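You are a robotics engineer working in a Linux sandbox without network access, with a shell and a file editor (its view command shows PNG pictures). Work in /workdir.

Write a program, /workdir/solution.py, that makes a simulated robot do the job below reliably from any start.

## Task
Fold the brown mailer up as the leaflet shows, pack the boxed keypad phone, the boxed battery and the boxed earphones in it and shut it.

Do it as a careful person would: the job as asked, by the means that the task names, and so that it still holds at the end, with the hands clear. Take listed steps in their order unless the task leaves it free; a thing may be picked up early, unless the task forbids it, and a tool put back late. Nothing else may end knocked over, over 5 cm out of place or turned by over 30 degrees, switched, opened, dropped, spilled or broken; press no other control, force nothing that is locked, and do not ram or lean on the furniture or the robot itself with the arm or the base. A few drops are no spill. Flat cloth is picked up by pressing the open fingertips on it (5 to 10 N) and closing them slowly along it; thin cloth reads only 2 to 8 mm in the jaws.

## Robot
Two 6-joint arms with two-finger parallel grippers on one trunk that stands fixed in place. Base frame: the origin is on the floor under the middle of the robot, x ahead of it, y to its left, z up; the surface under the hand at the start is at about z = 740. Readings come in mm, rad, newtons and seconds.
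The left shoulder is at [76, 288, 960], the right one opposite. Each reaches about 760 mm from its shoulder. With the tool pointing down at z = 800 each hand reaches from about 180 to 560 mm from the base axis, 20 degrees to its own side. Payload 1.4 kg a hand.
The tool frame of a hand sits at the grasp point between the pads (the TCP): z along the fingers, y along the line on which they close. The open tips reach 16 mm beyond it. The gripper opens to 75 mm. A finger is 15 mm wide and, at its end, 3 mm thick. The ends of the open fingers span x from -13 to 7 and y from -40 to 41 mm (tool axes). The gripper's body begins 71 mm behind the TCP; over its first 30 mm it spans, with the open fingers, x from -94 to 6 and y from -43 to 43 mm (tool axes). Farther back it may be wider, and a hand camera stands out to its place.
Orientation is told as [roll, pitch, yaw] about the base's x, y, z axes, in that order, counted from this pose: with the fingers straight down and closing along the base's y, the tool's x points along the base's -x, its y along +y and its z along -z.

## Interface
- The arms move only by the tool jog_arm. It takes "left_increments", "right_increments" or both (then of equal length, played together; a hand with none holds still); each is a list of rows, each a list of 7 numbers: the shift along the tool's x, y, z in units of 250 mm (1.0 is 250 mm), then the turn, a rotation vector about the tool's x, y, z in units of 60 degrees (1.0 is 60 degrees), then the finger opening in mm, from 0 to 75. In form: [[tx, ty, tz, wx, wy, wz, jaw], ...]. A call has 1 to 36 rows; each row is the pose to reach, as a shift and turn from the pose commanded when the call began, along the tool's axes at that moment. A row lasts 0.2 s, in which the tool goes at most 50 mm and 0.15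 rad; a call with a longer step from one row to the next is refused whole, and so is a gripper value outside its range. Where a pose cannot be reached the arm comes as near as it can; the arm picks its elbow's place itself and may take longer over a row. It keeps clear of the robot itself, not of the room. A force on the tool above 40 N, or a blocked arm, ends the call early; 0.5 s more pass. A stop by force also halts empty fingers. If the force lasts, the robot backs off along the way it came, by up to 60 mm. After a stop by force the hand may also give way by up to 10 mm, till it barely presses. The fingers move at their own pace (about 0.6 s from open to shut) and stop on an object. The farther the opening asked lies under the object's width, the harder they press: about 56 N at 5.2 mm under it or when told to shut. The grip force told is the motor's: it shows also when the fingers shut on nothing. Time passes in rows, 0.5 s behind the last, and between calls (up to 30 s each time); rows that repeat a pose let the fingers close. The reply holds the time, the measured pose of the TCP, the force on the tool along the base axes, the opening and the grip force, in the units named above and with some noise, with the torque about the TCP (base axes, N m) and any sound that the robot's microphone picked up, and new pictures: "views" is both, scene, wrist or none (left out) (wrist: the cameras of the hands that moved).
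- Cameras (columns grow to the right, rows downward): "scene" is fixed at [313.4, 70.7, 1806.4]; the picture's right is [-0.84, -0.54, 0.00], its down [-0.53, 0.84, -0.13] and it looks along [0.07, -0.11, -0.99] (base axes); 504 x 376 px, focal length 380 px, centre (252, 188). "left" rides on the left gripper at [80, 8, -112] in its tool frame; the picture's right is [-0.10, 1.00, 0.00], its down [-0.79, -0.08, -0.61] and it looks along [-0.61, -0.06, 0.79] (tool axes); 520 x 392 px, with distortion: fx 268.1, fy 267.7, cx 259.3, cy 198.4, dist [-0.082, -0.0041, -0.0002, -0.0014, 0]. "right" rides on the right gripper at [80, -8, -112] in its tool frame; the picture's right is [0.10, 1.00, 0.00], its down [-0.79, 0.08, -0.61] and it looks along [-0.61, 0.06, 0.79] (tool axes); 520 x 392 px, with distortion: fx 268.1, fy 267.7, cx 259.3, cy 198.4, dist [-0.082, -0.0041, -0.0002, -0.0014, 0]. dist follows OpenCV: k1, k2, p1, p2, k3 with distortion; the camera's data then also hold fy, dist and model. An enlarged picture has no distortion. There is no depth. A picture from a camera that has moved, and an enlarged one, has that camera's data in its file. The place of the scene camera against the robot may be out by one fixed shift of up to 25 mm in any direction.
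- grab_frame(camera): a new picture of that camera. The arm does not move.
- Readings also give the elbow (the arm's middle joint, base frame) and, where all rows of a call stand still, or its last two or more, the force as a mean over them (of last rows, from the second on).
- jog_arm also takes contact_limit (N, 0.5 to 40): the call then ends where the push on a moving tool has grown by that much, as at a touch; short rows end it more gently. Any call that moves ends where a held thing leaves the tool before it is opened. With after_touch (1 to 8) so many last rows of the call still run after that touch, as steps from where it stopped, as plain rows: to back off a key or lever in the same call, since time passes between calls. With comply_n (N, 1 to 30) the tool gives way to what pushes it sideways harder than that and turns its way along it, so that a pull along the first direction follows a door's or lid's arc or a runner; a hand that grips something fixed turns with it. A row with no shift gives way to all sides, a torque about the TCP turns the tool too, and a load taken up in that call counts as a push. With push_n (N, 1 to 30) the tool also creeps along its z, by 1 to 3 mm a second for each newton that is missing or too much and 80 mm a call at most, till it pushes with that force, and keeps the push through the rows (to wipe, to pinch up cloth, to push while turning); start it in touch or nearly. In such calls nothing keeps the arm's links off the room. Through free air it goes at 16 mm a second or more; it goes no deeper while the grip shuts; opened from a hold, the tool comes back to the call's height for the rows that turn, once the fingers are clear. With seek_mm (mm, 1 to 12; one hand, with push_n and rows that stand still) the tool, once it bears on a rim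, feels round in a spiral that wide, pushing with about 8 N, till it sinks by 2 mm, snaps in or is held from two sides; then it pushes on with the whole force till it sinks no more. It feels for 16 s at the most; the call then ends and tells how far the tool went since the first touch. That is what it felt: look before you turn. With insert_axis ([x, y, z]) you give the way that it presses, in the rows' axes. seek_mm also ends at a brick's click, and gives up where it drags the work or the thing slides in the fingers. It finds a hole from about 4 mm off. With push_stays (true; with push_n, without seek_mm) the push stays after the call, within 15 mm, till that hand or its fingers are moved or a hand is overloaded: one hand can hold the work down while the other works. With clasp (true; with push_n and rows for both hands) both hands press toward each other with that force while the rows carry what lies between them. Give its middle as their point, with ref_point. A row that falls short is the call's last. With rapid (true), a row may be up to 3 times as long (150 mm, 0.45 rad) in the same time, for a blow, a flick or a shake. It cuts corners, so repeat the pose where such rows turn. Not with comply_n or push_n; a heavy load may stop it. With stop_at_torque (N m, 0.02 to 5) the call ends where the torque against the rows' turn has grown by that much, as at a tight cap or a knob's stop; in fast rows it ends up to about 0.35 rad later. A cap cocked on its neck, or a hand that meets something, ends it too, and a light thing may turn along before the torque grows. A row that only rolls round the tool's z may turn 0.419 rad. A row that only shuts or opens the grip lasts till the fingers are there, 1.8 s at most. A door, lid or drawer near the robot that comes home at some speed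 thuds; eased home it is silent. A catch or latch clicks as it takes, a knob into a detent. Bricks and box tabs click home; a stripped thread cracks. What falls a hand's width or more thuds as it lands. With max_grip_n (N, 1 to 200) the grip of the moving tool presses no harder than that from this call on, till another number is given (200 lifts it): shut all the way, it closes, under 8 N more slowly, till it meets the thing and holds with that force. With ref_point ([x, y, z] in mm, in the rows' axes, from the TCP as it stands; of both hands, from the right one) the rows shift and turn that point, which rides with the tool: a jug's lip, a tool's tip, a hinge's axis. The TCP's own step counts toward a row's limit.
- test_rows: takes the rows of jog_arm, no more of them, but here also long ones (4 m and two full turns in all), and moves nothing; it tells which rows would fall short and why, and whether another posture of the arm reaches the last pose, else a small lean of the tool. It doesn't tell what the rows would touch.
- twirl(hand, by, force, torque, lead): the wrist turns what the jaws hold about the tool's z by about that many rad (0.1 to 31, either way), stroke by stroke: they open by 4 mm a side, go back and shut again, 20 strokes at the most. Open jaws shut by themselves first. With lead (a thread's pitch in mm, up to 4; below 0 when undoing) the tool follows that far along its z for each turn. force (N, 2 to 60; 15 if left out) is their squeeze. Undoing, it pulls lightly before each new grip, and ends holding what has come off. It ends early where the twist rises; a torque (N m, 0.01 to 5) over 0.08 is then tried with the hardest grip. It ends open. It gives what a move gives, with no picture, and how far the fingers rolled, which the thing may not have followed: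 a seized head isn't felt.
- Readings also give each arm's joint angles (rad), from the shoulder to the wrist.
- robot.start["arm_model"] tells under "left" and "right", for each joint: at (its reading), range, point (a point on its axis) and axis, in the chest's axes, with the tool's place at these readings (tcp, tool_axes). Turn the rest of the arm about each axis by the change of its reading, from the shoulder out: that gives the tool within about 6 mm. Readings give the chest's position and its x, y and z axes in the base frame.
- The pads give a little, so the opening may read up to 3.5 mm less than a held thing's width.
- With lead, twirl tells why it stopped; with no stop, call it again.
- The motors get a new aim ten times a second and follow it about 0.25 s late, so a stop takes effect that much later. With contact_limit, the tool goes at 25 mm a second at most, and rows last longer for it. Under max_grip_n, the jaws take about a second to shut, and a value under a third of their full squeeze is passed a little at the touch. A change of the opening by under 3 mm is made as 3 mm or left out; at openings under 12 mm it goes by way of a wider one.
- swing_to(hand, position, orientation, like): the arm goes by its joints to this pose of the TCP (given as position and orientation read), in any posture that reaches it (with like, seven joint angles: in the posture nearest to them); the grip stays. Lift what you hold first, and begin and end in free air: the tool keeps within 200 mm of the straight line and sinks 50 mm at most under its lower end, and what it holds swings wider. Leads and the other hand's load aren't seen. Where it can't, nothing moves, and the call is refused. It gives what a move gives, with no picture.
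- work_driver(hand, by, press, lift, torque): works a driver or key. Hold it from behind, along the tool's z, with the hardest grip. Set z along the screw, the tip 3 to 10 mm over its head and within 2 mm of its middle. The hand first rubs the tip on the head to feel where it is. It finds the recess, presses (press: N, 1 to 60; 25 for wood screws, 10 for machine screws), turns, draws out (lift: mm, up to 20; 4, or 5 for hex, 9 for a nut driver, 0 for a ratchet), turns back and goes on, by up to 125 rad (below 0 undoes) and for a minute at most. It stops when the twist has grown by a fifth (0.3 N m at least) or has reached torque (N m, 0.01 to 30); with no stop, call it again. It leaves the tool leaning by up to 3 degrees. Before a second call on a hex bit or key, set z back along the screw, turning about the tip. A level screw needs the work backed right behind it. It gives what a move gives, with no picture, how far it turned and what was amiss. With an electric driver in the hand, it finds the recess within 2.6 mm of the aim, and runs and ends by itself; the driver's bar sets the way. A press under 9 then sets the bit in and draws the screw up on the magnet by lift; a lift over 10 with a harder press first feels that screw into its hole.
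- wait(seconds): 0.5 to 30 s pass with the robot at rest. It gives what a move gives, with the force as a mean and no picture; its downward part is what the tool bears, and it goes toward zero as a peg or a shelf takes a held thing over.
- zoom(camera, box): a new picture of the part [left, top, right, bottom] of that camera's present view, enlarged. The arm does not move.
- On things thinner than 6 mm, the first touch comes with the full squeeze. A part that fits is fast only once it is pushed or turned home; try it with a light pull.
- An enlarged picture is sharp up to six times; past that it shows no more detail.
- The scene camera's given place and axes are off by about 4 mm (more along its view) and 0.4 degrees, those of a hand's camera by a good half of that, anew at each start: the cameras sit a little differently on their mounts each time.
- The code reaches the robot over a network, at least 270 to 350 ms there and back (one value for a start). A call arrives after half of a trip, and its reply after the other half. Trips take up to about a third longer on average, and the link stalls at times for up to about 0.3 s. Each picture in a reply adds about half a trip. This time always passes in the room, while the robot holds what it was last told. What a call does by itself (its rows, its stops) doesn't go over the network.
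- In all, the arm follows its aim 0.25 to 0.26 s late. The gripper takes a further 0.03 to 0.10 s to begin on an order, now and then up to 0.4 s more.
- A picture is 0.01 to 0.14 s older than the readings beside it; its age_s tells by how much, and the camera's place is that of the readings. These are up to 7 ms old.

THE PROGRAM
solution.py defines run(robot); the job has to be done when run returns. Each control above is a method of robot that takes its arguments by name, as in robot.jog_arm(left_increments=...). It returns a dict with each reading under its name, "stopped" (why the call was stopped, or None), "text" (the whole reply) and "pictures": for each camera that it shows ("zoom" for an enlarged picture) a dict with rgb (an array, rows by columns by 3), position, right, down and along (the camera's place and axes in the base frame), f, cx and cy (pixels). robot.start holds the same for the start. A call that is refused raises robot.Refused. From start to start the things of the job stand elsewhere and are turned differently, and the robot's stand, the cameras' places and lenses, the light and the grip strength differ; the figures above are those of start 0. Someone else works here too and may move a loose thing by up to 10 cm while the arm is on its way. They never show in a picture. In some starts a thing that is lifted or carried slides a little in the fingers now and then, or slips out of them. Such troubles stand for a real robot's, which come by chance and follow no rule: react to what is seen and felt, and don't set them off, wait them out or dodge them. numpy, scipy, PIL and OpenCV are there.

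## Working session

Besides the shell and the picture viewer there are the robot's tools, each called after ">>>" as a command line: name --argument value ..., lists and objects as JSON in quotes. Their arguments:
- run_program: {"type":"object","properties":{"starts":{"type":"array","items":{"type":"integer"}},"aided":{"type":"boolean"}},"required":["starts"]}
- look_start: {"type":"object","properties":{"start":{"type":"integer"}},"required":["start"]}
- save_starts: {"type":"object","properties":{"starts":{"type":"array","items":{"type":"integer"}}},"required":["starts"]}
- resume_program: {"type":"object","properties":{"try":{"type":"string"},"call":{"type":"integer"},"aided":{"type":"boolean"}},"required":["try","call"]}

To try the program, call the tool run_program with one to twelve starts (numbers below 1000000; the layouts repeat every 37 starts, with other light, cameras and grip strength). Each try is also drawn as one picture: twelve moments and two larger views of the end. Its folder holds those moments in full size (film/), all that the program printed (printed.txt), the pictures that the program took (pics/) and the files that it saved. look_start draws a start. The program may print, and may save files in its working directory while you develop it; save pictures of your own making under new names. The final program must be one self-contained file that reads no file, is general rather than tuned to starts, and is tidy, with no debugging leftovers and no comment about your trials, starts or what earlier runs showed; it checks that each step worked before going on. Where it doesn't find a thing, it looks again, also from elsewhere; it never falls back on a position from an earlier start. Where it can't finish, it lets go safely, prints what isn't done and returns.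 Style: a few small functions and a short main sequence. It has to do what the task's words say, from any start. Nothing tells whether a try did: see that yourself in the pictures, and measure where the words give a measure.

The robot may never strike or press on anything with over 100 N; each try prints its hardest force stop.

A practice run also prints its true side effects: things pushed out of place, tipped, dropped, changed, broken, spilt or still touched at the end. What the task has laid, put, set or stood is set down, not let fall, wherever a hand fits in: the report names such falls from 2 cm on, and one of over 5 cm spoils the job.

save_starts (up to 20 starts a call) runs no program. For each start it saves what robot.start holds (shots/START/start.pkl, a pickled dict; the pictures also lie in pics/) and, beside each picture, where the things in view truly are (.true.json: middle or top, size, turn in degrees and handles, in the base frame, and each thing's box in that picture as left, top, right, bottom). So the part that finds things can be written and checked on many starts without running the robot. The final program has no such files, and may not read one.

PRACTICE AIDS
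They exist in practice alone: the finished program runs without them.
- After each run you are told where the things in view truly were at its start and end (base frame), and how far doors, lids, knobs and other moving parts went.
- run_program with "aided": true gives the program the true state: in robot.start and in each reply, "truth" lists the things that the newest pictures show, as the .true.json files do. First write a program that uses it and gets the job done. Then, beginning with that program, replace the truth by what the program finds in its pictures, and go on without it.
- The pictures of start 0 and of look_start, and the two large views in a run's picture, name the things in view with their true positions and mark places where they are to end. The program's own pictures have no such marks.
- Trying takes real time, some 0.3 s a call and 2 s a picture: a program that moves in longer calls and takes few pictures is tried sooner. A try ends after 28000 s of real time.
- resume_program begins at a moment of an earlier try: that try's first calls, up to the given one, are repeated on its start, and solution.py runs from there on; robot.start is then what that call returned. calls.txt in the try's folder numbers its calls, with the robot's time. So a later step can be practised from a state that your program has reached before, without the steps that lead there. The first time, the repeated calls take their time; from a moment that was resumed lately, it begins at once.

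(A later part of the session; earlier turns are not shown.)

>>> run_program --starts '[2287,5300,5871,5431,4742,2456,1367,4837,6257,6712]'

```text
start 2287: the program ran to its end; ended at 1312 s after 669 calls; force stops 0; side effects: none; picture: runs/075_start2287/film.png
truly, at the start (base frame, mm): brown mailer middle [409.0, -78.0, 741.0], turned -84.0 degrees; boxed keypad phone middle [569.0, 327.0, 749.0], turned 131.0 degrees; brown mailer inside top [413.0, -78.0, 743.0], turned -84.0 degrees; boxed battery middle [599.0, -274.0, 748.0], turned 30.0 degrees; boxed earphones middle [608.0, -383.0, 748.0], turned -61.0 degrees; brown mailer left front ear middle [308.0, 34.0, 741.0], turned to -0.0 degrees (shut 90.0, open 0.0); brown mailer left outer wall middle [396.0, 51.0, 741.0], turned to -0.0 degrees (shut 90.0, open 0.0); brown mailer left wall top middle [393.0, 86.0, 741.0], turned to 0.0 degrees (shut 90.0, open 0.0); brown mailer left inner wall middle [390.0, 120.0, 741.0], turned to 0.0 degrees (shut 90.0, open 0.0); brown mailer front wall middle [319.0, -87.0, 741.0], turned to 0.0 degrees (shut 90.0, open 0.0); brown mailer right front ear middle [332.0, -208.0, 741.0], turned to -0.0 degrees (shut 90.0, open 0.0); brown mailer left back ear middle [486.0, 51.0, 741.0], turned to 0.0 degrees (shut 90.0, open 0.0); brown mailer right wall top middle [425.0, -242.0, 741.0], turned to 0.0 degrees (shut 90.0, open 0.0); brown mailer right outer wall middle [421.0, -208.0, 741.0], turned to -0.0 degrees (shut 90.0, open 0.0); brown mailer right inner wall middle [428.0, -277.0, 741.0], turned to 0.0 degrees (shut 90.0, open 0.0); brown mailer back wall middle [499.0, -70.0, 741.0], turned to -0.0 degrees (shut 90.0, open 0.0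)
truly, at the end (base frame, mm): brown mailer middle [413.0, -10.0, 741.0], turned -90.0 degrees; boxed keypad phone middle [424.0, -4.0, 752.0], turned 90.0 degrees; brown mailer inside top [417.0, -9.0, 743.0], turned -90.0 degrees; boxed battery middle [405.0, 21.0, 770.0], turned 1.0 degrees; boxed earphones middle [406.0, -43.0, 770.0], turned 0.0 degrees; brown mailer left wall top middle [412.0, 86.0, 805.0], turned to 88.8 degrees (shut 90.0, open 0.0); brown mailer right wall top middle [413.0, -105.0, 805.0], turned to 85.8 degrees (shut 90.0, open 0.0); brown mailer left outer wall middle [412.0, 89.0, 773.0], turned to 89.6 degrees (shut 90.0, open 0.0); brown mailer left front ear middle [379.0, 85.0, 772.0], turned to 89.5 degrees (shut 90.0, open 0.0); brown mailer right outer wall middle [413.0, -108.0, 773.0], turned to 89.6 degrees (shut 90.0, open 0.0); brown mailer right front ear middle [380.0, -105.0, 772.0], turned to 89.5 degrees (shut 90.0, open 0.0); brown mailer left lid wing middle [413.0, 78.0, 779.0], turned to 89.1 degrees (shut 90.0, open 0.0); brown mailer left inner wall middle [412.0, 82.0, 774.0], turned to 90.6 degrees (shut 90.0, open 0.0); brown mailer right inner wall middle [413.0, -101.0, 774.0], turned to 93.5 degrees (shut 90.0, open 0.0); brown mailer right lid wing middle [414.0, -96.0, 779.0], turned to 92.4 degrees (shut 90.0, open 0.0); brown mailer left back ear middle [444.0, 86.0, 771.0], turned to 89.5 degrees (shut 90.0, open 0.0)
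truly, parts that move: brown mailer left front ear turns from 90 (shut) to 0 (open) degrees: -0 at the start, -68.2 to 154.4 on the way, 89.5 at the end; brown mailer left outer wall turns from 90 (shut) to 0 (open) degrees: -0 at the start, -7.7 to 90.4 on the way, 89.6 at the end; brown mailer left wall top turns from 90 (shut) to 0 (open) degrees: 0 at the start, -0.1 to 99.7 on the way, 88.8 at the end; brown mailer left inner wall turns from 90 (shut) to 0 (open) degrees: 0 at the start, 0 to 108.7 on the way, 90.6 at the end; brown mailer front wall turns from 90 (shut) to 0 (open) degrees: 0 at the start, 0 to 158.1 on the way, 89.2 at the end; brown mailer right front ear turns from 90 (shut) to 0 (open) degrees: -0 at the start, -68.2 to 155.5 on the way, 89.5 at the end; brown mailer left back ear turns from 90 (shut) to 0 (open) degrees: 0 at the start, -32.1 to 161.4 on the way, 89.5 at the end; brown mailer right wall top turns from 90 (shut) to 0 (open) degrees: 0 at the start, -0.1 to 99 on the way, 85.8 at the end
The mailer is packed and shut.

start 5300: the program ran to its end; ended at 1349 s after 658 calls; force stops 0; side effects: none; picture: runs/075_start5300/film.png
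truly, at the start (base frame, mm): brown mailer middle [388.0, 102.0, 741.0], turned 124.0 degrees; boxed keypad phone middle [486.0, 363.0, 749.0], turned 77.0 degrees; brown mailer inside top [385.0, 100.0, 743.0], turned 124.0 degrees; boxed battery middle [366.0, -229.0, 748.0], turned 166.0 degrees; boxed earphones middle [512.0, -364.0, 748.0], turned 63.0 degrees; brown mailer right outer wall middle [314.0, 210.0, 741.0], turned to -0.0 degrees (shut 90.0, open 0.0); brown mailer right front ear middle [393.0, 253.0, 741.0], turned to -0.0 degrees (shut 90.0, open 0.0); brown mailer right wall top middle [295.0, 238.0, 741.0], turned to 0.0 degrees (shut 90.0, open 0.0); brown mailer front wall middle [462.0, 153.0, 741.0], turned to 0.0 degrees (shut 90.0, open 0.0); brown mailer right back ear middle [246.0, 152.0, 741.0], turned to 0.0 degrees (shut 90.0, open 0.0); brown mailer back wall middle [313.0, 51.0, 741.0], turned to -0.0 degrees (shut 90.0, open 0.0); brown mailer right inner wall middle [275.0, 267.0, 741.0], turned to 0.0 degrees (shut 90.0, open 0.0); brown mailer left lid wing middle [302.0, -90.0, 741.0], turned to 0.0 degrees (shut 90.0, open 0.0); brown mailer left back ear middle [383.0, -48.0, 741.0], turned to 0.0 degrees (shut 90.0, open 0.0); brown mailer right lid wing middle [177.0, 92.0, 741.0], turned to 0.0 degrees (shut 90.0, open 0.0); brown mailer left outer wall middle [461.0, -5.0, 741.0], turned to -0.0 degrees (shut 90.0, open 0.0)
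truly, at the end (base frame, mm): brown mailer middle [396.0, 8.0, 741.0], turned -88.0 degrees; boxed keypad phone middle [407.0, 8.0, 752.0], turned -89.0 degrees; brown mailer inside top [400.0, 8.0, 743.0], turned -88.0 degrees; boxed battery middle [391.0, 35.0, 770.0], turned -176.0 degrees; boxed earphones middle [389.0, -30.0, 770.0], turned -179.0 degrees; brown mailer right wall top middle [399.0, -87.0, 804.0], turned to 92.4 degrees (shut 90.0, open 0.0); brown mailer left wall top middle [393.0, 103.0, 804.0], turned to 90.8 degrees (shut 90.0, open 0.0); brown mailer right outer wall middle [399.0, -91.0, 773.0], turned to 89.6 degrees (shut 90.0, open 0.0); brown mailer right front ear middle [366.0, -88.0, 772.0], turned to 89.5 degrees (shut 90.0, open 0.0); brown mailer left outer wall middle [393.0, 106.0, 773.0], turned to 89.6 degrees (shut 90.0, open 0.0); brown mailer left front ear middle [360.0, 102.0, 772.0], turned to 89.5 degrees (shut 90.0, open 0.0); brown mailer right lid wing middle [399.0, -80.0, 779.0], turned to 89.0 degrees (shut 90.0, open 0.0); brown mailer right inner wall middle [399.0, -84.0, 773.0], turned to 87.0 degrees (shut 90.0, open 0.0); brown mailer left lid wing middle [394.0, 95.0, 779.0], turned to 89.0 degrees (shut 90.0, open 0.0); brown mailer left inner wall middle [393.0, 99.0, 773.0], turned to 88.6 degrees (shut 90.0, open 0.0); brown mailer right back ear middle [431.0, -86.0, 771.0], turned to 89.5 degrees (shut 90.0, open 0.0)
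truly, parts that move: brown mailer right outer wall turns from 90 (shut) to 0 (open) degrees: -0 at the start, -0.1 to 90.4 on the way, 89.6 at the end; brown mailer right front ear turns from 90 (shut) to 0 (open) degrees: -0 at the start, -56.8 to 154.4 on the way, 89.5 at the end; brown mailer right wall top turns from 90 (shut) to 0 (open) degrees: 0 at the start, -0.1 to 99.4 on the way, 92.4 at the end; brown mailer front wall turns from 90 (shut) to 0 (open) degrees: 0 at the start, -0.2 to 154.8 on the way, 89.2 at the end; brown mailer right back ear turns from 90 (shut) to 0 (open) degrees: 0 at the start, -32.4 to 158.6 on the way, 89.5 at the end; brown mailer back wall turns from 90 (shut) to 0 (open) degrees: -0 at the start, -0 to 150.2 on the way, 91.1 at the end; brown mailer right inner wall turns from 90 (shut) to 0 (open) degrees: 0 at the start, 0 to 110.5 on the way, 87 at the end; brown mailer left lid wing turns from 90 (shut) to 0 (open) degrees: 0 at the start, 0 to 167.1 on the way, 89 at the end
The mailer is packed and shut.

start 5871: the program ran to its end; ended at 2236 s after 1286 calls; force stops 1, the hardest at 40 N; side effects: none; picture: runs/075_start5871/film.png
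truly, at the start (base frame, mm): brown mailer middle [378.0, -311.0, 741.0], turned -159.0 degrees; boxed keypad phone middle [667.0, -74.0, 749.0], turned -38.0 degrees; brown mailer inside top [379.0, -315.0, 743.0], turned -159.0 degrees; boxed battery middle [143.0, -520.0, 748.0], turned -139.0 degrees; boxed earphones middle [254.0, -584.0, 748.0], turned -12.0 degrees; brown mailer right outer wall middle [257.0, -358.0, 741.0], turned to -0.0 degrees (shut 90.0, open 0.0); brown mailer right front ear middle [233.0, -272.0, 741.0], turned to -0.0 degrees (shut 90.0, open 0.0); brown mailer right wall top middle [224.0, -371.0, 741.0], turned to 0.0 degrees (shut 90.0, open 0.0); brown mailer front wall middle [345.0, -227.0, 741.0], turned to 0.0 degrees (shut 90.0, open 0.0); brown mailer right inner wall middle [192.0, -384.0, 741.0], turned to 0.0 degrees (shut 90.0, open 0.0); brown mailer right back ear middle [298.0, -438.0, 741.0], turned to 0.0 degrees (shut 90.0, open 0.0); brown mailer back wall middle [411.0, -395.0, 741.0], turned to -0.0 degrees (shut 90.0, open 0.0); brown mailer left front ear middle [458.0, -184.0, 741.0], turned to -0.0 degrees (shut 90.0, open 0.0); brown mailer right lid wing middle [341.0, -519.0, 741.0], turned to 0.0 degrees (shut 90.0, open 0.0); brown mailer left outer wall middle [499.0, -264.0, 741.0], turned to -0.0 degrees (shut 90.0, open 0.0); brown mailer lid middle [443.0, -478.0, 741.0], turned to -0.0 degrees (shut 90.0, open 0.0)
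truly, at the end (base frame, mm): brown mailer middle [456.0, -141.0, 741.0], turned -77.0 degrees; boxed keypad phone middle [439.0, -663.0, 749.0], turned -1.0 degrees; brown mailer inside top [460.0, -140.0, 743.0], turned -77.0 degrees; boxed battery middle [143.0, -520.0, 748.0], turned -139.0 degrees; boxed earphones middle [254.0, -584.0, 748.0], turned -12.0 degrees; brown mailer right front ear middle [443.0, -242.0, 773.0], turned to 86.5 degrees (shut 90.0, open 0.0); brown mailer front wall middle [397.0, -154.0, 773.0], turned to 86.8 degrees (shut 90.0, open 0.0); brown mailer right outer wall middle [484.0, -268.0, 742.0], turned to 0.8 degrees (shut 90.0, open 0.0); brown mailer right wall top middle [492.0, -302.0, 742.0], turned to 0.1 degrees (shut 90.0, open 0.0); brown mailer right inner wall middle [499.0, -335.0, 743.0], turned to -0.1 degrees (shut 90.0, open 0.0); brown mailer right back ear middle [515.0, -228.0, 776.0], turned to 84.5 degrees (shut 90.0, open 0.0); brown mailer right lid wing middle [557.0, -231.0, 861.0], turned to 0.0 degrees (shut 90.0, open 0.0); brown mailer left front ear middle [402.0, -56.0, 773.0], turned to 89.8 degrees (shut 90.0, open 0.0); brown mailer lid middle [533.0, -124.0, 860.0], turned to 0.7 degrees (shut 90.0, open 0.0); brown mailer tuck flap middle [546.0, -121.0, 945.0], turned to -0.0 degrees (shut 90.0, open 0.0); brown mailer back wall middle [519.0, -127.0, 773.0], turned to 80.3 degrees (shut 90.0, open 0.0)
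truly, parts that move: brown mailer right outer wall turns from 90 (shut) to 0 (open) degrees: -0 at the start, -6.4 to 1.7 on the way, 0.8 at the end; brown mailer right front ear turns from 90 (shut) to 0 (open) degrees: -0 at the start, -25.4 to 155.1 on the way, 86.5 at the end; brown mailer right wall top turns from 90 (shut) to 0 (open) degrees: 0 at the start, -0.4 to 3 on the way, 0.1 at the end; brown mailer front wall turns from 90 (shut) to 0 (open) degrees: 0 at the start, 0 to 145.6 on the way, 86.8 at the end; brown mailer right inner wall turns from 90 (shut) to 0 (open) degrees: 0 at the start, -0.1 to 2.2 on the way, -0.1 at the end; brown mailer right back ear turns from 90 (shut) to 0 (open) degrees: 0 at the start, -7.4 to 166.1 on the way, 84.5 at the end; brown mailer back wall turns from 90 (shut) to 0 (open) degrees: -0 at the start, -0 to 139.8 on the way, 80.3 at the end; brown mailer left front ear turns from 90 (shut) to 0 (open) degrees: -0 at the start, -25.2 to 154.5 on the way, 89.8 at the end
Trouble: an arm met something unforeseen
Trouble: an arm met something unforeseen
Trouble: an arm met something unforeseen
Trouble: an arm met something unforeseen
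Trouble: a finger is caught
Trouble: an arm met something unforeseen
Trouble: an arm met something unforeseen
Trouble: an arm met something unforeseen
Not done: folding the left wall, folding the right wall, packing the phone, packing the battery, packing the earphones, folding the tuck flap, folding the left wing, folding the right wing, shutting the lid

start 5431: the program ran to its end; ended at 1366 s after 664 calls; force stops 0; side effects: none; picture: runs/075_start5431/film.png
truly, at the start (base frame, mm): brown mailer middle [315.0, 12.0, 741.0], turned -73.0 degrees; boxed keypad phone middle [584.0, 281.0, 749.0], turned -85.0 degrees; brown mailer inside top [319.0, 14.0, 743.0], turned -73.0 degrees; boxed battery middle [367.0, -325.0, 748.0], turned -35.0 degrees; boxed earphones middle [507.0, -222.0, 748.0], turned 70.0 degrees; brown mailer right wall top middle [364.0, -145.0, 741.0], turned to 0.0 degrees (shut 90.0, open 0.0); brown mailer right inner wall middle [374.0, -178.0, 741.0], turned to 0.0 degrees (shut 90.0, open 0.0); brown mailer right outer wall middle [353.0, -112.0, 741.0], turned to -0.0 degrees (shut 90.0, open 0.0); brown mailer left outer wall middle [276.0, 137.0, 741.0], turned to -0.0 degrees (shut 90.0, open 0.0); brown mailer left back ear middle [364.0, 155.0, 741.0], turned to 0.0 degrees (shut 90.0, open 0.0); brown mailer left wall top middle [266.0, 170.0, 741.0], turned to 0.0 degrees (shut 90.0, open 0.0); brown mailer right front ear middle [266.0, -130.0, 741.0], turned to -0.0 degrees (shut 90.0, open 0.0); brown mailer back wall middle [401.0, 39.0, 741.0], turned to -0.0 degrees (shut 90.0, open 0.0); brown mailer right back ear middle [436.0, -77.0, 741.0], turned to 0.0 degrees (shut 90.0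, open 0.0); brown mailer left inner wall middle [256.0, 203.0, 741.0], turned to 0.0 degrees (shut 90.0, open 0.0); brown mailer left front ear middle [194.0, 102.0, 741.0], turned to -0.0 degrees (shut 90.0, open 0.0)
truly, at the end (base frame, mm): brown mailer middle [388.0, 23.0, 741.0], turned -88.0 degrees; boxed keypad phone middle [399.0, 28.0, 752.0], turned 92.0 degrees; brown mailer inside top [392.0, 23.0, 743.0], turned -88.0 degrees; boxed battery middle [383.0, 52.0, 770.0], turned 3.0 degrees; boxed earphones middle [386.0, -14.0, 770.0], turned 2.0 degrees; brown mailer left wall top middle [385.0, 118.0, 804.0], turned to 92.5 degrees (shut 90.0, open 0.0); brown mailer right wall top middle [392.0, -73.0, 805.0], turned to 89.2 degrees (shut 90.0, open 0.0); brown mailer left outer wall middle [385.0, 121.0, 773.0], turned to 89.6 degrees (shut 90.0, open 0.0); brown mailer left front ear middle [352.0, 116.0, 772.0], turned to 89.5 degrees (shut 90.0, open 0.0); brown mailer right outer wall middle [392.0, -76.0, 773.0], turned to 89.6 degrees (shut 90.0, open 0.0); brown mailer left lid wing middle [386.0, 110.0, 779.0], turned to 89.0 degrees (shut 90.0, open 0.0); brown mailer right front ear middle [359.0, -74.0, 772.0], turned to 89.5 degrees (shut 90.0, open 0.0); brown mailer left inner wall middle [385.0, 114.0, 773.0], turned to 86.8 degrees (shut 90.0, open 0.0); brown mailer right lid wing middle [392.0, -65.0, 779.0], turned to 89.1 degrees (shut 90.0, open 0.0); brown mailer right inner wall middle [392.0, -69.0, 774.0], turned to 90.2 degrees (shut 90.0, open 0.0); brown mailer left back ear middle [417.0, 119.0, 771.0], turned to 89.5 degrees (shut 90.0, open 0.0)
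truly, parts that move: brown mailer right wall top turns from 90 (shut) to 0 (open) degrees: 0 at the start, -0.2 to 99.5 on the way, 89.2 at the end; brown mailer right inner wall turns from 90 (shut) to 0 (open) degrees: 0 at the start, 0 to 110.3 on the way, 90.2 at the end; brown mailer right outer wall turns from 90 (shut) to 0 (open) degrees: -0 at the start, -0.4 to 90.4 on the way, 89.6 at the end; brown mailer left outer wall turns from 90 (shut) to 0 (open) degrees: -0 at the start, -7.3 to 90.4 on the way, 89.6 at the end; brown mailer left back ear turns from 90 (shut) to 0 (open) degrees: 0 at the start, -34.6 to 157.1 on the way, 89.5 at the end; brown mailer left wall top turns from 90 (shut) to 0 (open) degrees: 0 at the start, -0.1 to 99.2 on the way, 92.5 at the end; brown mailer right front ear turns from 90 (shut) to 0 (open) degrees: -0 at the start, -74.8 to 154 on the way, 89.5 at the end; brown mailer back wall turns from 90 (shut) to 0 (open) degrees: -0 at the start, -0 to 150.8 on the way, 91.2 at the end
The mailer is packed and shut.

start 4742: the program ran to its end; ended at 1497 s after 733 calls; force stops 1, the hardest at 40 N; side effects: none; picture: runs/075_start4742/film.png
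truly, at the start (base frame, mm): brown mailer middle [411.0, 168.0, 741.0], turned -157.0 degrees; boxed keypad phone middle [283.0, 392.0, 749.0], turned 17.0 degrees; brown mailer inside top [412.0, 165.0, 743.0], turned -157.0 degrees; boxed battery middle [288.0, -248.0, 748.0], turned 72.0 degrees; boxed earphones middle [431.0, -211.0, 748.0], turned -111.0 degrees; brown mailer right back ear middle [333.0, 39.0, 741.0], turned to 0.0 degrees (shut 90.0, open 0.0); brown mailer right lid wing middle [378.0, -40.0, 741.0], turned to 0.0 degrees (shut 90.0, open 0.0); brown mailer right inner wall middle [227.0, 92.0, 741.0], turned to 0.0 degrees (shut 90.0, open 0.0); brown mailer right wall top middle [259.0, 105.0, 741.0], turned to 0.0 degrees (shut 90.0, open 0.0); brown mailer right outer wall middle [291.0, 118.0, 741.0], turned to -0.0 degrees (shut 90.0, open 0.0); brown mailer front wall middle [376.0, 252.0, 741.0], turned to 0.0 degrees (shut 90.0, open 0.0); brown mailer right front ear middle [264.0, 204.0, 741.0], turned to -0.0 degrees (shut 90.0, open 0.0); brown mailer back wall middle [446.0, 85.0, 741.0], turned to -0.0 degrees (shut 90.0, open 0.0); brown mailer lid middle [480.0, 3.0, 741.0], turned to -0.0 degrees (shut 90.0, open 0.0); brown mailer tuck flap middle [513.0, -76.0, 741.0], turned to -0.0 degrees (shut 90.0, open 0.0); brown mailer left front ear middle [488.0, 298.0, 741.0], turned to -0.0 degrees (shut 90.0, open 0.0)
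truly, at the end (base frame, mm): brown mailer middle [396.0, 19.0, 741.0], turned -91.0 degrees; boxed keypad phone middle [406.0, 24.0, 752.0], turned -91.0 degrees; brown mailer inside top [400.0, 19.0, 743.0], turned -91.0 degrees; boxed battery middle [391.0, 49.0, 770.0], turned 0.0 degrees; boxed earphones middle [393.0, -15.0, 770.0], turned 180.0 degrees; brown mailer right wall top middle [395.0, -76.0, 804.0], turned to 90.8 degrees (shut 90.0, open 0.0); brown mailer left wall top middle [397.0, 114.0, 804.0], turned to 91.9 degrees (shut 90.0, open 0.0); brown mailer right outer wall middle [395.0, -80.0, 773.0], turned to 89.6 degrees (shut 90.0, open 0.0); brown mailer left outer wall middle [397.0, 117.0, 773.0], turned to 89.6 degrees (shut 90.0, open 0.0); brown mailer right front ear middle [362.0, -76.0, 772.0], turned to 89.5 degrees (shut 90.0, open 0.0); brown mailer left front ear middle [364.0, 114.0, 772.0], turned to 89.5 degrees (shut 90.0, open 0.0); brown mailer left lid wing middle [398.0, 106.0, 779.0], turned to 89.0 degrees (shut 90.0, open 0.0); brown mailer right lid wing middle [396.0, -68.0, 779.0], turned to 90.8 degrees (shut 90.0, open 0.0); brown mailer right inner wall middle [395.0, -73.0, 773.0], turned to 88.5 degrees (shut 90.0, open 0.0); brown mailer left inner wall middle [397.0, 110.0, 773.0], turned to 87.5 degrees (shut 90.0, open 0.0); brown mailer right back ear middle [427.0, -77.0, 771.0], turned to 89.5 degrees (shut 90.0, open 0.0)
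truly, parts that move: brown mailer right back ear turns from 90 (shut) to 0 (open) degrees: 0 at the start, -33.6 to 161.9 on the way, 89.5 at the end; brown mailer right lid wing turns from 90 (shut) to 0 (open) degrees: 0 at the start, 0 to 170.9 on the way, 90.8 at the end; brown mailer right inner wall turns from 90 (shut) to 0 (open) degrees: 0 at the start, -1.4 to 108 on the way, 88.5 at the end; brown mailer right wall top turns from 90 (shut) to 0 (open) degrees: 0 at the start, -1.4 to 99.7 on the way, 90.8 at the end; brown mailer right outer wall turns from 90 (shut) to 0 (open) degrees: -0 at the start, -0.5 to 90.4 on the way, 89.6 at the end; brown mailer front wall turns from 90 (shut) to 0 (open) degrees: 0 at the start, 0 to 158.2 on the way, 89.3 at the end; brown mailer right front ear turns from 90 (shut) to 0 (open) degrees: -0 at the start, -68.6 to 154.2 on the way, 89.5 at the end; brown mailer back wall turns from 90 (shut) to 0 (open) degrees: -0 at the start, -0.1 to 150.4 on the way, 91 at the end
Trouble: an arm met something unforeseen
The mailer is packed and shut.

start 2456: the program ran to its end; ended at 1344 s after 650 calls; force stops 0; side effects: none; picture: runs/075_start2456/film.png
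truly, at the start (base frame, mm): brown mailer middle [466.0, 16.0, 741.0], turned -60.0 degrees; boxed keypad phone middle [370.0, 388.0, 749.0], turned 108.0 degrees; brown mailer inside top [470.0, 18.0, 743.0], turned -60.0 degrees; boxed battery middle [566.0, -305.0, 748.0], turned 0.0 degrees; boxed earphones middle [605.0, -218.0, 748.0], turned -90.0 degrees; brown mailer front wall middle [388.0, -29.0, 741.0], turned to 0.0 degrees (shut 90.0, open 0.0); brown mailer right front ear middle [449.0, -134.0, 741.0], turned to -0.0 degrees (shut 90.0, open 0.0); brown mailer left front ear middle [329.0, 77.0, 741.0], turned to -0.0 degrees (shut 90.0, open 0.0); brown mailer left wall top middle [384.0, 159.0, 741.0], turned to 0.0 degrees (shut 90.0, open 0.0); brown mailer left inner wall middle [367.0, 189.0, 741.0], turned to 0.0 degrees (shut 90.0, open 0.0); brown mailer left outer wall middle [402.0, 129.0, 741.0], turned to -0.0 degrees (shut 90.0, open 0.0); brown mailer right outer wall middle [531.0, -97.0, 741.0], turned to -0.0 degrees (shut 90.0, open 0.0); brown mailer right wall top middle [548.0, -127.0, 741.0], turned to 0.0 degrees (shut 90.0, open 0.0); brown mailer left back ear middle [483.0, 165.0, 741.0], turned to 0.0 degrees (shut 90.0, open 0.0); brown mailer right inner wall middle [565.0, -157.0, 741.0], turned to 0.0 degrees (shut 90.0, open 0.0); brown mailer back wall middle [545.0, 61.0, 741.0], turned to -0.0 degrees (shut 90.0, open 0.0)
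truly, at the end (base frame, mm): brown mailer middle [403.0, 16.0, 741.0], turned -87.0 degrees; boxed keypad phone middle [414.0, 22.0, 752.0], turned -87.0 degrees; boxed battery middle [398.0, 46.0, 770.0], turned 3.0 degrees; boxed earphones middle [402.0, -17.0, 770.0], turned -176.0 degrees; brown mailer right wall top middle [407.0, -79.0, 804.0], turned to 91.8 degrees (shut 90.0, open 0.0); brown mailer left wall top middle [399.0, 111.0, 804.0], turned to 92.3 degrees (shut 90.0, open 0.0); brown mailer right outer wall middle [407.0, -82.0, 773.0], turned to 89.6 degrees (shut 90.0, open 0.0); brown mailer right front ear middle [374.0, -80.0, 772.0], turned to 89.5 degrees (shut 90.0, open 0.0); brown mailer right lid wing middle [407.0, -71.0, 779.0], turned to 89.0 degrees (shut 90.0, open 0.0); brown mailer right inner wall middle [407.0, -75.0, 773.0], turned to 87.5 degrees (shut 90.0, open 0.0); brown mailer left outer wall middle [398.0, 115.0, 773.0], turned to 89.6 degrees (shut 90.0, open 0.0); brown mailer right back ear middle [439.0, -77.0, 771.0], turned to 89.5 degrees (shut 90.0, open 0.0); brown mailer left lid wing middle [400.0, 104.0, 779.0], turned to 89.0 degrees (shut 90.0, open 0.0); brown mailer left inner wall middle [399.0, 108.0, 773.0], turned to 87.0 degrees (shut 90.0, open 0.0); brown mailer lid middle [403.0, 16.0, 802.0], turned to 91.2 degrees (shut 90.0, open 0.0); brown mailer front wall middle [344.0, 14.0, 773.0], turned to 89.3 degrees (shut 90.0, open 0.0)
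truly, parts that move: brown mailer front wall turns from 90 (shut) to 0 (open) degrees: 0 at the start, 0 to 159 on the way, 89.3 at the end; brown mailer right front ear turns from 90 (shut) to 0 (open) degrees: -0 at the start, -71.2 to 154.1 on the way, 89.5 at the end; brown mailer left front ear turns from 90 (shut) to 0 (open) degrees: -0 at the start, -71.2 to 154.3 on the way, 89.5 at the end; brown mailer left wall top turns from 90 (shut) to 0 (open) degrees: 0 at the start, -0.1 to 99.2 on the way, 92.3 at the end; brown mailer left inner wall turns from 90 (shut) to 0 (open) degrees: 0 at the start, 0 to 104.7 on the way, 87 at the end; brown mailer left outer wall turns from 90 (shut) to 0 (open) degrees: -0 at the start, -7.4 to 90.4 on the way, 89.6 at the end; brown mailer right outer wall turns from 90 (shut) to 0 (open) degrees: -0 at the start, -0.3 to 90.4 on the way, 89.6 at the end; brown mailer right wall top turns from 90 (shut) to 0 (open) degrees: 0 at the start, -0.2 to 99.6 on the way, 91.8 at the end
The mailer is packed and shut.

start 1367: the program ran to its end; ended at 1349 s after 674 calls; force stops 0; side effects: none; picture: runs/075_start1367/film.png
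truly, at the start (base frame, mm): brown mailer middle [353.0, -22.0, 741.0], turned -96.0 degrees; boxed keypad phone middle [321.0, 362.0, 749.0], turned 105.0 degrees; brown mailer inside top [357.0, -22.0, 743.0], turned -96.0 degrees; boxed battery middle [526.0, -316.0, 748.0], turned -74.0 degrees; boxed earphones middle [301.0, -343.0, 748.0], turned -79.0 degrees; brown mailer right inner wall middle [332.0, -220.0, 741.0], turned to 0.0 degrees (shut 90.0, open 0.0); brown mailer right wall top middle [336.0, -186.0, 741.0], turned to 0.0 degrees (shut 90.0, open 0.0); brown mailer left front ear middle [277.0, 108.0, 741.0], turned to -0.0 degrees (shut 90.0, open 0.0); brown mailer left outer wall middle [366.0, 108.0, 741.0], turned to -0.0 degrees (shut 90.0, open 0.0); brown mailer left wall top middle [370.0, 142.0, 741.0], turned to 0.0 degrees (shut 90.0, open 0.0); brown mailer right outer wall middle [339.0, -151.0, 741.0], turned to -0.0 degrees (shut 90.0, open 0.0); brown mailer left inner wall middle [373.0, 176.0, 741.0], turned to 0.0 degrees (shut 90.0, open 0.0); brown mailer right front ear middle [252.0, -133.0, 741.0], turned to -0.0 degrees (shut 90.0, open 0.0); brown mailer right back ear middle [429.0, -151.0, 741.0], turned to 0.0 degrees (shut 90.0, open 0.0); brown mailer front wall middle [263.0, -12.0, 741.0], turned to 0.0 degrees (shut 90.0, open 0.0); brown mailer left back ear middle [454.0, 90.0, 741.0], turned to 0.0 degrees (shut 90.0, open 0.0)
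truly, at the end (base frame, mm): brown mailer middle [406.0, 1.0, 741.0], turned -91.0 degrees; boxed keypad phone middle [418.0, 6.0, 752.0], turned -92.0 degrees; brown mailer inside top [410.0, 1.0, 743.0], turned -91.0 degrees; boxed battery middle [401.0, 31.0, 770.0], turned 0.0 degrees; boxed earphones middle [397.0, -33.0, 770.0], turned -1.0 degrees; brown mailer right wall top middle [404.0, -94.0, 805.0], turned to 90.0 degrees (shut 90.0, open 0.0); brown mailer left wall top middle [409.0, 97.0, 804.0], turned to 91.1 degrees (shut 90.0, open 0.0); brown mailer left outer wall middle [409.0, 100.0, 773.0], turned to 89.6 degrees (shut 90.0, open 0.0); brown mailer right outer wall middle [404.0, -97.0, 773.0], turned to 89.6 degrees (shut 90.0, open 0.0); brown mailer left front ear middle [376.0, 97.0, 772.0], turned to 89.5 degrees (shut 90.0, open 0.0); brown mailer right front ear middle [371.0, -93.0, 772.0], turned to 89.5 degrees (shut 90.0, open 0.0); brown mailer left lid wing middle [409.0, 89.0, 779.0], turned to 89.0 degrees (shut 90.0, open 0.0); brown mailer right inner wall middle [404.0, -90.0, 774.0], turned to 89.3 degrees (shut 90.0, open 0.0); brown mailer right lid wing middle [405.0, -85.0, 779.0], turned to 91.0 degrees (shut 90.0, open 0.0); brown mailer left inner wall middle [409.0, 93.0, 773.0], turned to 88.3 degrees (shut 90.0, open 0.0); brown mailer right back ear middle [436.0, -94.0, 771.0], turned to 89.5 degrees (shut 90.0, open 0.0)
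truly, parts that move: brown mailer right inner wall turns from 90 (shut) to 0 (open) degrees: 0 at the start, 0 to 104.8 on the way, 89.3 at the end; brown mailer right wall top turns from 90 (shut) to 0 (open) degrees: 0 at the start, -0.2 to 98.5 on the way, 90 at the end; brown mailer left front ear turns from 90 (shut) to 0 (open) degrees: -0 at the start, -71.2 to 154 on the way, 89.5 at the end; brown mailer left outer wall turns from 90 (shut) to 0 (open) degrees: -0 at the start, -5.7 to 90.4 on the way, 89.6 at the end; brown mailer left wall top turns from 90 (shut) to 0 (open) degrees: 0 at the start, -0.1 to 99.1 on the way, 91.1 at the end; brown mailer right outer wall turns from 90 (shut) to 0 (open) degrees: -0 at the start, -0 to 90.4 on the way, 89.6 at the end; brown mailer left inner wall turns from 90 (shut) to 0 (open) degrees: 0 at the start, 0 to 111.8 on the way, 88.3 at the end; brown mailer right front ear turns from 90 (shut) to 0 (open) degrees: -0 at the start, -71.2 to 154.8 on the way, 89.5 at the end
The mailer is packed and shut.

start 4837: the program ran to its end; ended at 2228 s after 1089 calls; force stops 2, the hardest at 40 N; side effects: none; picture: runs/075_start4837/film.png
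truly, at the start (base frame, mm): brown mailer middle [437.0, -188.0, 741.0], turned 178.0 degrees; boxed keypad phone middle [625.0, -26.0, 749.0], turned 44.0 degrees; brown mailer inside top [437.0, -192.0, 743.0], turned 178.0 degrees; boxed battery middle [224.0, -463.0, 748.0], turned 67.0 degrees; boxed earphones middle [226.0, -310.0, 748.0], turned 147.0 degrees; brown mailer right back ear middle [313.0, -273.0, 741.0], turned to 0.0 degrees (shut 90.0, open 0.0); brown mailer right front ear middle [319.0, -95.0, 741.0], turned to -0.0 degrees (shut 90.0, open 0.0); brown mailer right lid wing middle [322.0, -365.0, 741.0], turned to 0.0 degrees (shut 90.0, open 0.0); brown mailer right outer wall middle [307.0, -184.0, 741.0], turned to -0.0 degrees (shut 90.0, open 0.0); brown mailer right wall top middle [272.0, -183.0, 741.0], turned to 0.0 degrees (shut 90.0, open 0.0); brown mailer right inner wall middle [238.0, -182.0, 741.0], turned to 0.0 degrees (shut 90.0, open 0.0); brown mailer back wall middle [435.0, -278.0, 741.0], turned to -0.0 degrees (shut 90.0, open 0.0); brown mailer lid middle [432.0, -367.0, 741.0], turned to -0.0 degrees (shut 90.0, open 0.0); brown mailer front wall middle [440.0, -97.0, 741.0], turned to 0.0 degrees (shut 90.0, open 0.0); brown mailer tuck flap middle [430.0, -452.0, 741.0], turned to -0.0 degrees (shut 90.0, open 0.0); brown mailer left lid wing middle [542.0, -371.0, 741.0], turned to 0.0 degrees (shut 90.0, open 0.0)
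truly, at the end (base frame, mm): brown mailer middle [437.0, -79.0, 741.0], turned -91.0 degrees; boxed keypad phone middle [456.0, -86.0, 752.0], turned 88.0 degrees; brown mailer inside top [441.0, -79.0, 743.0], turned -91.0 degrees; boxed battery middle [421.0, -50.0, 766.0], turned -2.0 degrees; boxed earphones middle [439.0, -113.0, 770.0], turned 179.0 degrees; brown mailer right wall top middle [435.0, -174.0, 805.0], turned to 88.4 degrees (shut 90.0, open 0.0); brown mailer left wall top middle [439.0, 16.0, 805.0], turned to 78.5 degrees (shut 90.0, open 0.0); brown mailer right outer wall middle [435.0, -178.0, 773.0], turned to 89.6 degrees (shut 90.0, open 0.0); brown mailer right inner wall middle [435.0, -171.0, 774.0], turned to 91.0 degrees (shut 90.0, open 0.0); brown mailer right lid wing middle [436.0, -166.0, 779.0], turned to 91.5 degrees (shut 90.0, open 0.0); brown mailer left outer wall middle [440.0, 19.0, 773.0], turned to 89.7 degrees (shut 90.0, open 0.0); brown mailer left inner wall middle [439.0, 12.0, 775.0], turned to 100.8 degrees (shut 90.0, open 0.0); brown mailer left lid wing middle [440.0, 8.0, 779.0], turned to 89.1 degrees (shut 90.0, open 0.0); brown mailer lid middle [438.0, -79.0, 802.0], turned to 91.2 degrees (shut 90.0, open 0.0); brown mailer front wall middle [378.0, -78.0, 773.0], turned to 89.2 degrees (shut 90.0, open 0.0); brown mailer tuck flap middle [381.0, -78.0, 772.0], turned to 88.4 degrees (shut 90.0, open 0.0)
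truly, parts that move: brown mailer right back ear turns from 90 (shut) to 0 (open) degrees: 0 at the start, -29.3 to 164.5 on the way, 89.5 at the end; brown mailer right front ear turns from 90 (shut) to 0 (open) degrees: -0 at the start, -65.2 to 155.1 on the way, 89.5 at the end; brown mailer right lid wing turns from 90 (shut) to 0 (open) degrees: 0 at the start, 0 to 172 on the way, 91.5 at the end; brown mailer right outer wall turns from 90 (shut) to 0 (open) degrees: -0 at the start, -8.8 to 90.4 on the way, 89.6 at the end; brown mailer right wall top turns from 90 (shut) to 0 (open) degrees: 0 at the start, -0.2 to 98.5 on the way, 88.4 at the end; brown mailer right inner wall turns from 90 (shut) to 0 (open) degrees: 0 at the start, 0 to 111.3 on the way, 91 at the end; brown mailer back wall turns from 90 (shut) to 0 (open) degrees: -0 at the start, -0 to 149.2 on the way, 91.1 at the end; brown mailer lid turns from 90 (shut) to 0 (open) degrees: -0 at the start, -15 to 91.2 on the way, 91.2 at the end
Trouble: an arm met something unforeseen
Trouble: an arm met something unforeseen
Trouble: an arm met something unforeseen
Trouble: an arm met something unforeseen
Trouble: the fingers do not get round the tuck flap
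The mailer is packed and shut.

start 6257: the program ran to its end; ended at 1503 s after 727 calls; force stops 0; side effects: none; picture: runs/075_start6257/film.png
truly, at the start (base frame, mm): brown mailer middle [405.0, 55.0, 741.0], turned 123.0 degrees; boxed keypad phone middle [386.0, 368.0, 749.0], turned -7.0 degrees; brown mailer inside top [401.0, 52.0, 743.0], turned 123.0 degrees; boxed battery middle [284.0, -298.0, 748.0], turned -64.0 degrees; boxed earphones middle [416.0, -293.0, 748.0], turned 92.0 degrees; brown mailer left lid wing middle [313.0, -136.0, 741.0], turned to 0.0 degrees (shut 90.0, open 0.0); brown mailer left back ear middle [396.0, -96.0, 741.0], turned to 0.0 degrees (shut 90.0, open 0.0); brown mailer right back ear middle [264.0, 108.0, 741.0], turned to 0.0 degrees (shut 90.0, open 0.0); brown mailer right outer wall middle [334.0, 164.0, 741.0], turned to -0.0 degrees (shut 90.0, open 0.0); brown mailer right wall top middle [315.0, 193.0, 741.0], turned to 0.0 degrees (shut 90.0, open 0.0); brown mailer right inner wall middle [297.0, 222.0, 741.0], turned to 0.0 degrees (shut 90.0, open 0.0); brown mailer back wall middle [329.0, 5.0, 741.0], turned to -0.0 degrees (shut 90.0, open 0.0); brown mailer right lid wing middle [193.0, 50.0, 741.0], turned to 0.0 degrees (shut 90.0, open 0.0); brown mailer lid middle [254.0, -43.0, 741.0], turned to -0.0 degrees (shut 90.0, open 0.0); brown mailer left wall top middle [494.0, -84.0, 741.0], turned to 0.0 degrees (shut 90.0, open 0.0); brown mailer right front ear middle [414.0, 205.0, 741.0], turned to -0.0 degrees (shut 90.0, open 0.0)
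truly, at the end (base frame, mm): brown mailer middle [391.0, 19.0, 741.0], turned -91.0 degrees; brown mailer inside top [395.0, 19.0, 743.0], turned -91.0 degrees; boxed battery middle [386.0, 50.0, 770.0], turned 2.0 degrees; boxed earphones middle [390.0, -15.0, 770.0], turned -178.0 degrees; brown mailer right wall top middle [390.0, -76.0, 805.0], turned to 86.0 degrees (shut 90.0, open 0.0); brown mailer left wall top middle [392.0, 115.0, 804.0], turned to 92.5 degrees (shut 90.0, open 0.0); brown mailer right outer wall middle [390.0, -79.0, 773.0], turned to 89.6 degrees (shut 90.0, open 0.0); brown mailer right front ear middle [357.0, -75.0, 772.0], turned to 89.5 degrees (shut 90.0, open 0.0); brown mailer right lid wing middle [391.0, -68.0, 779.0], turned to 89.1 degrees (shut 90.0, open 0.0); brown mailer right inner wall middle [390.0, -72.0, 774.0], turned to 93.3 degrees (shut 90.0, open 0.0); brown mailer left outer wall middle [392.0, 118.0, 773.0], turned to 89.6 degrees (shut 90.0, open 0.0); brown mailer left front ear middle [359.0, 115.0, 772.0], turned to 89.5 degrees (shut 90.0, open 0.0); brown mailer left lid wing middle [393.0, 107.0, 779.0], turned to 89.0 degrees (shut 90.0, open 0.0); brown mailer left inner wall middle [392.0, 111.0, 773.0], turned to 86.9 degrees (shut 90.0, open 0.0); brown mailer right back ear middle [422.0, -76.0, 771.0], turned to 89.5 degrees (shut 90.0, open 0.0); brown mailer left back ear middle [424.0, 114.0, 771.0], turned to 89.5 degrees (shut 90.0, open 0.0)
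truly, parts that move: brown mailer left lid wing turns from 90 (shut) to 0 (open) degrees: 0 at the start, 0 to 162.1 on the way, 89 at the end; brown mailer left back ear turns from 90 (shut) to 0 (open) degrees: 0 at the start, -31.8 to 159 on the way, 89.5 at the end; brown mailer right back ear turns from 90 (shut) to 0 (open) degrees: 0 at the start, -31.7 to 161 on the way, 89.5 at the end; brown mailer right outer wall turns from 90 (shut) to 0 (open) degrees: -0 at the start, -0 to 90.4 on the way, 89.6 at the end; brown mailer right wall top turns from 90 (shut) to 0 (open) degrees: 0 at the start, -0.2 to 99.1 on the way, 86 at the end; brown mailer right inner wall turns from 90 (shut) to 0 (open) degrees: 0 at the start, -1.6 to 110.2 on the way, 93.3 at the end; brown mailer back wall turns from 90 (shut) to 0 (open) degrees: -0 at the start, -0 to 149.9 on the way, 91.1 at the end; brown mailer right lid wing turns from 90 (shut) to 0 (open) degrees: 0 at the start, -0.2 to 166.6 on the way, 89.1 at the end
The mailer is packed and shut.

start 6712: the program ran to its end; ended at 1362 s after 687 calls; force stops 0; side effects: none; picture: runs/075_start6712/film.png
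truly, at the start (base frame, mm): brown mailer middle [433.0, -40.0, 741.0], turned 125.0 degrees; boxed keypad phone middle [298.0, 322.0, 749.0], turned -100.0 degrees; brown mailer inside top [430.0, -43.0, 743.0], turned 125.0 degrees; boxed battery middle [301.0, -325.0, 748.0], turned 114.0 degrees; boxed earphones middle [445.0, -323.0, 748.0], turned 171.0 degrees; brown mailer right wall top middle [338.0, 95.0, 741.0], turned to 0.0 degrees (shut 90.0, open 0.0); brown mailer left lid wing middle [349.0, -234.0, 741.0], turned to 0.0 degrees (shut 90.0, open 0.0); brown mailer right inner wall middle [318.0, 123.0, 741.0], turned to 0.0 degrees (shut 90.0, open 0.0); brown mailer right outer wall middle [358.0, 66.0, 741.0], turned to -0.0 degrees (shut 90.0, open 0.0); brown mailer right back ear middle [290.0, 7.0, 741.0], turned to 0.0 degrees (shut 90.0, open 0.0); brown mailer lid middle [286.0, -144.0, 741.0], turned to -0.0 degrees (shut 90.0, open 0.0); brown mailer tuck flap middle [217.0, -193.0, 741.0], turned to -0.0 degrees (shut 90.0, open 0.0); brown mailer left back ear middle [430.0, -191.0, 741.0], turned to 0.0 degrees (shut 90.0, open 0.0); brown mailer right front ear middle [436.0, 110.0, 741.0], turned to -0.0 degrees (shut 90.0, open 0.0); brown mailer back wall middle [359.0, -92.0, 741.0], turned to -0.0 degrees (shut 90.0, open 0.0); brown mailer right lid wing middle [222.0, -54.0, 741.0], turned to 0.0 degrees (shut 90.0, open 0.0)
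truly, at the end (base frame, mm): brown mailer middle [389.0, 7.0, 741.0], turned -94.0 degrees; boxed keypad phone middle [400.0, 11.0, 752.0], turned 85.0 degrees; brown mailer inside top [393.0, 7.0, 743.0], turned -94.0 degrees; boxed battery middle [388.0, 36.0, 770.0], turned 177.0 degrees; boxed earphones middle [384.0, -27.0, 770.0], turned 176.0 degrees; brown mailer left wall top middle [396.0, 102.0, 805.0], turned to 89.9 degrees (shut 90.0, open 0.0); brown mailer right wall top middle [382.0, -88.0, 805.0], turned to 90.3 degrees (shut 90.0, open 0.0); brown mailer left outer wall middle [396.0, 105.0, 773.0], turned to 89.6 degrees (shut 90.0, open 0.0); brown mailer left front ear middle [363.0, 104.0, 772.0], turned to 89.5 degrees (shut 90.0, open 0.0); brown mailer right outer wall middle [382.0, -91.0, 773.0], turned to 89.6 degrees (shut 90.0, open 0.0); brown mailer right front ear middle [349.0, -86.0, 772.0], turned to 89.5 degrees (shut 90.0, open 0.0); brown mailer left lid wing middle [396.0, 94.0, 779.0], turned to 89.0 degrees (shut 90.0, open 0.0); brown mailer left inner wall middle [395.0, 98.0, 774.0], turned to 89.4 degrees (shut 90.0, open 0.0); brown mailer right inner wall middle [382.0, -84.0, 773.0], turned to 89.1 degrees (shut 90.0, open 0.0); brown mailer right lid wing middle [383.0, -79.0, 779.0], turned to 92.9 degrees (shut 90.0, open 0.0); brown mailer left back ear middle [428.0, 99.0, 771.0], turned to 89.5 degrees (shut 90.0, open 0.0)
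truly, parts that move: brown mailer right wall top turns from 90 (shut) to 0 (open) degrees: 0 at the start, -0.1 to 99.1 on the way, 90.3 at the end; brown mailer left lid wing turns from 90 (shut) to 0 (open) degrees: 0 at the start, 0 to 168.7 on the way, 89 at the end; brown mailer right inner wall turns from 90 (shut) to 0 (open) degrees: 0 at the start, 0 to 110.8 on the way, 89.1 at the end; brown mailer right outer wall turns from 90 (shut) to 0 (open) degrees: -0 at the start, -0.3 to 90.4 on the way, 89.6 at the end; brown mailer right back ear turns from 90 (shut) to 0 (open) degrees: 0 at the start, -31.4 to 159.4 on the way, 89.5 at the end; brown mailer lid turns from 90 (shut) to 0 (open) degrees: -0 at the start, -9.1 to 91.3 on the way, 91.1 at the end; brown mailer tuck flap turns from 90 (shut) to 0 (open) degrees: -0 at the start, -1.2 to 137.9 on the way, 88.5 at the end; brown mailer left back ear turns from 90 (shut) to 0 (open) degrees: 0 at the start, -31.5 to 159.6 on the way, 89.5 at the end
The mailer is packed and shut.
```

```bash
cd /workdir; cmp solution.py dev/solution_075.py && echo same; ls runs/075_start6257/film runs/075_start4837/film
```

```text
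same
runs/075_start4837/film:
00_0s.png
01_48s.png
02_107s.png
03_214s.png
04_341s.png
05_528s.png
06_769s.png
07_950s.png
08_1173s.png
09_1528s.png
10_1880s.png
11_2228s.png

runs/075_start6257/film:
00_0s.png
01_48s.png
02_88s.png
03_142s.png
04_237s.png
05_373s.png
06_512s.png
07_704s.png
08_873s.png
09_1079s.png
10_1263s.png
11_1503s.png
```

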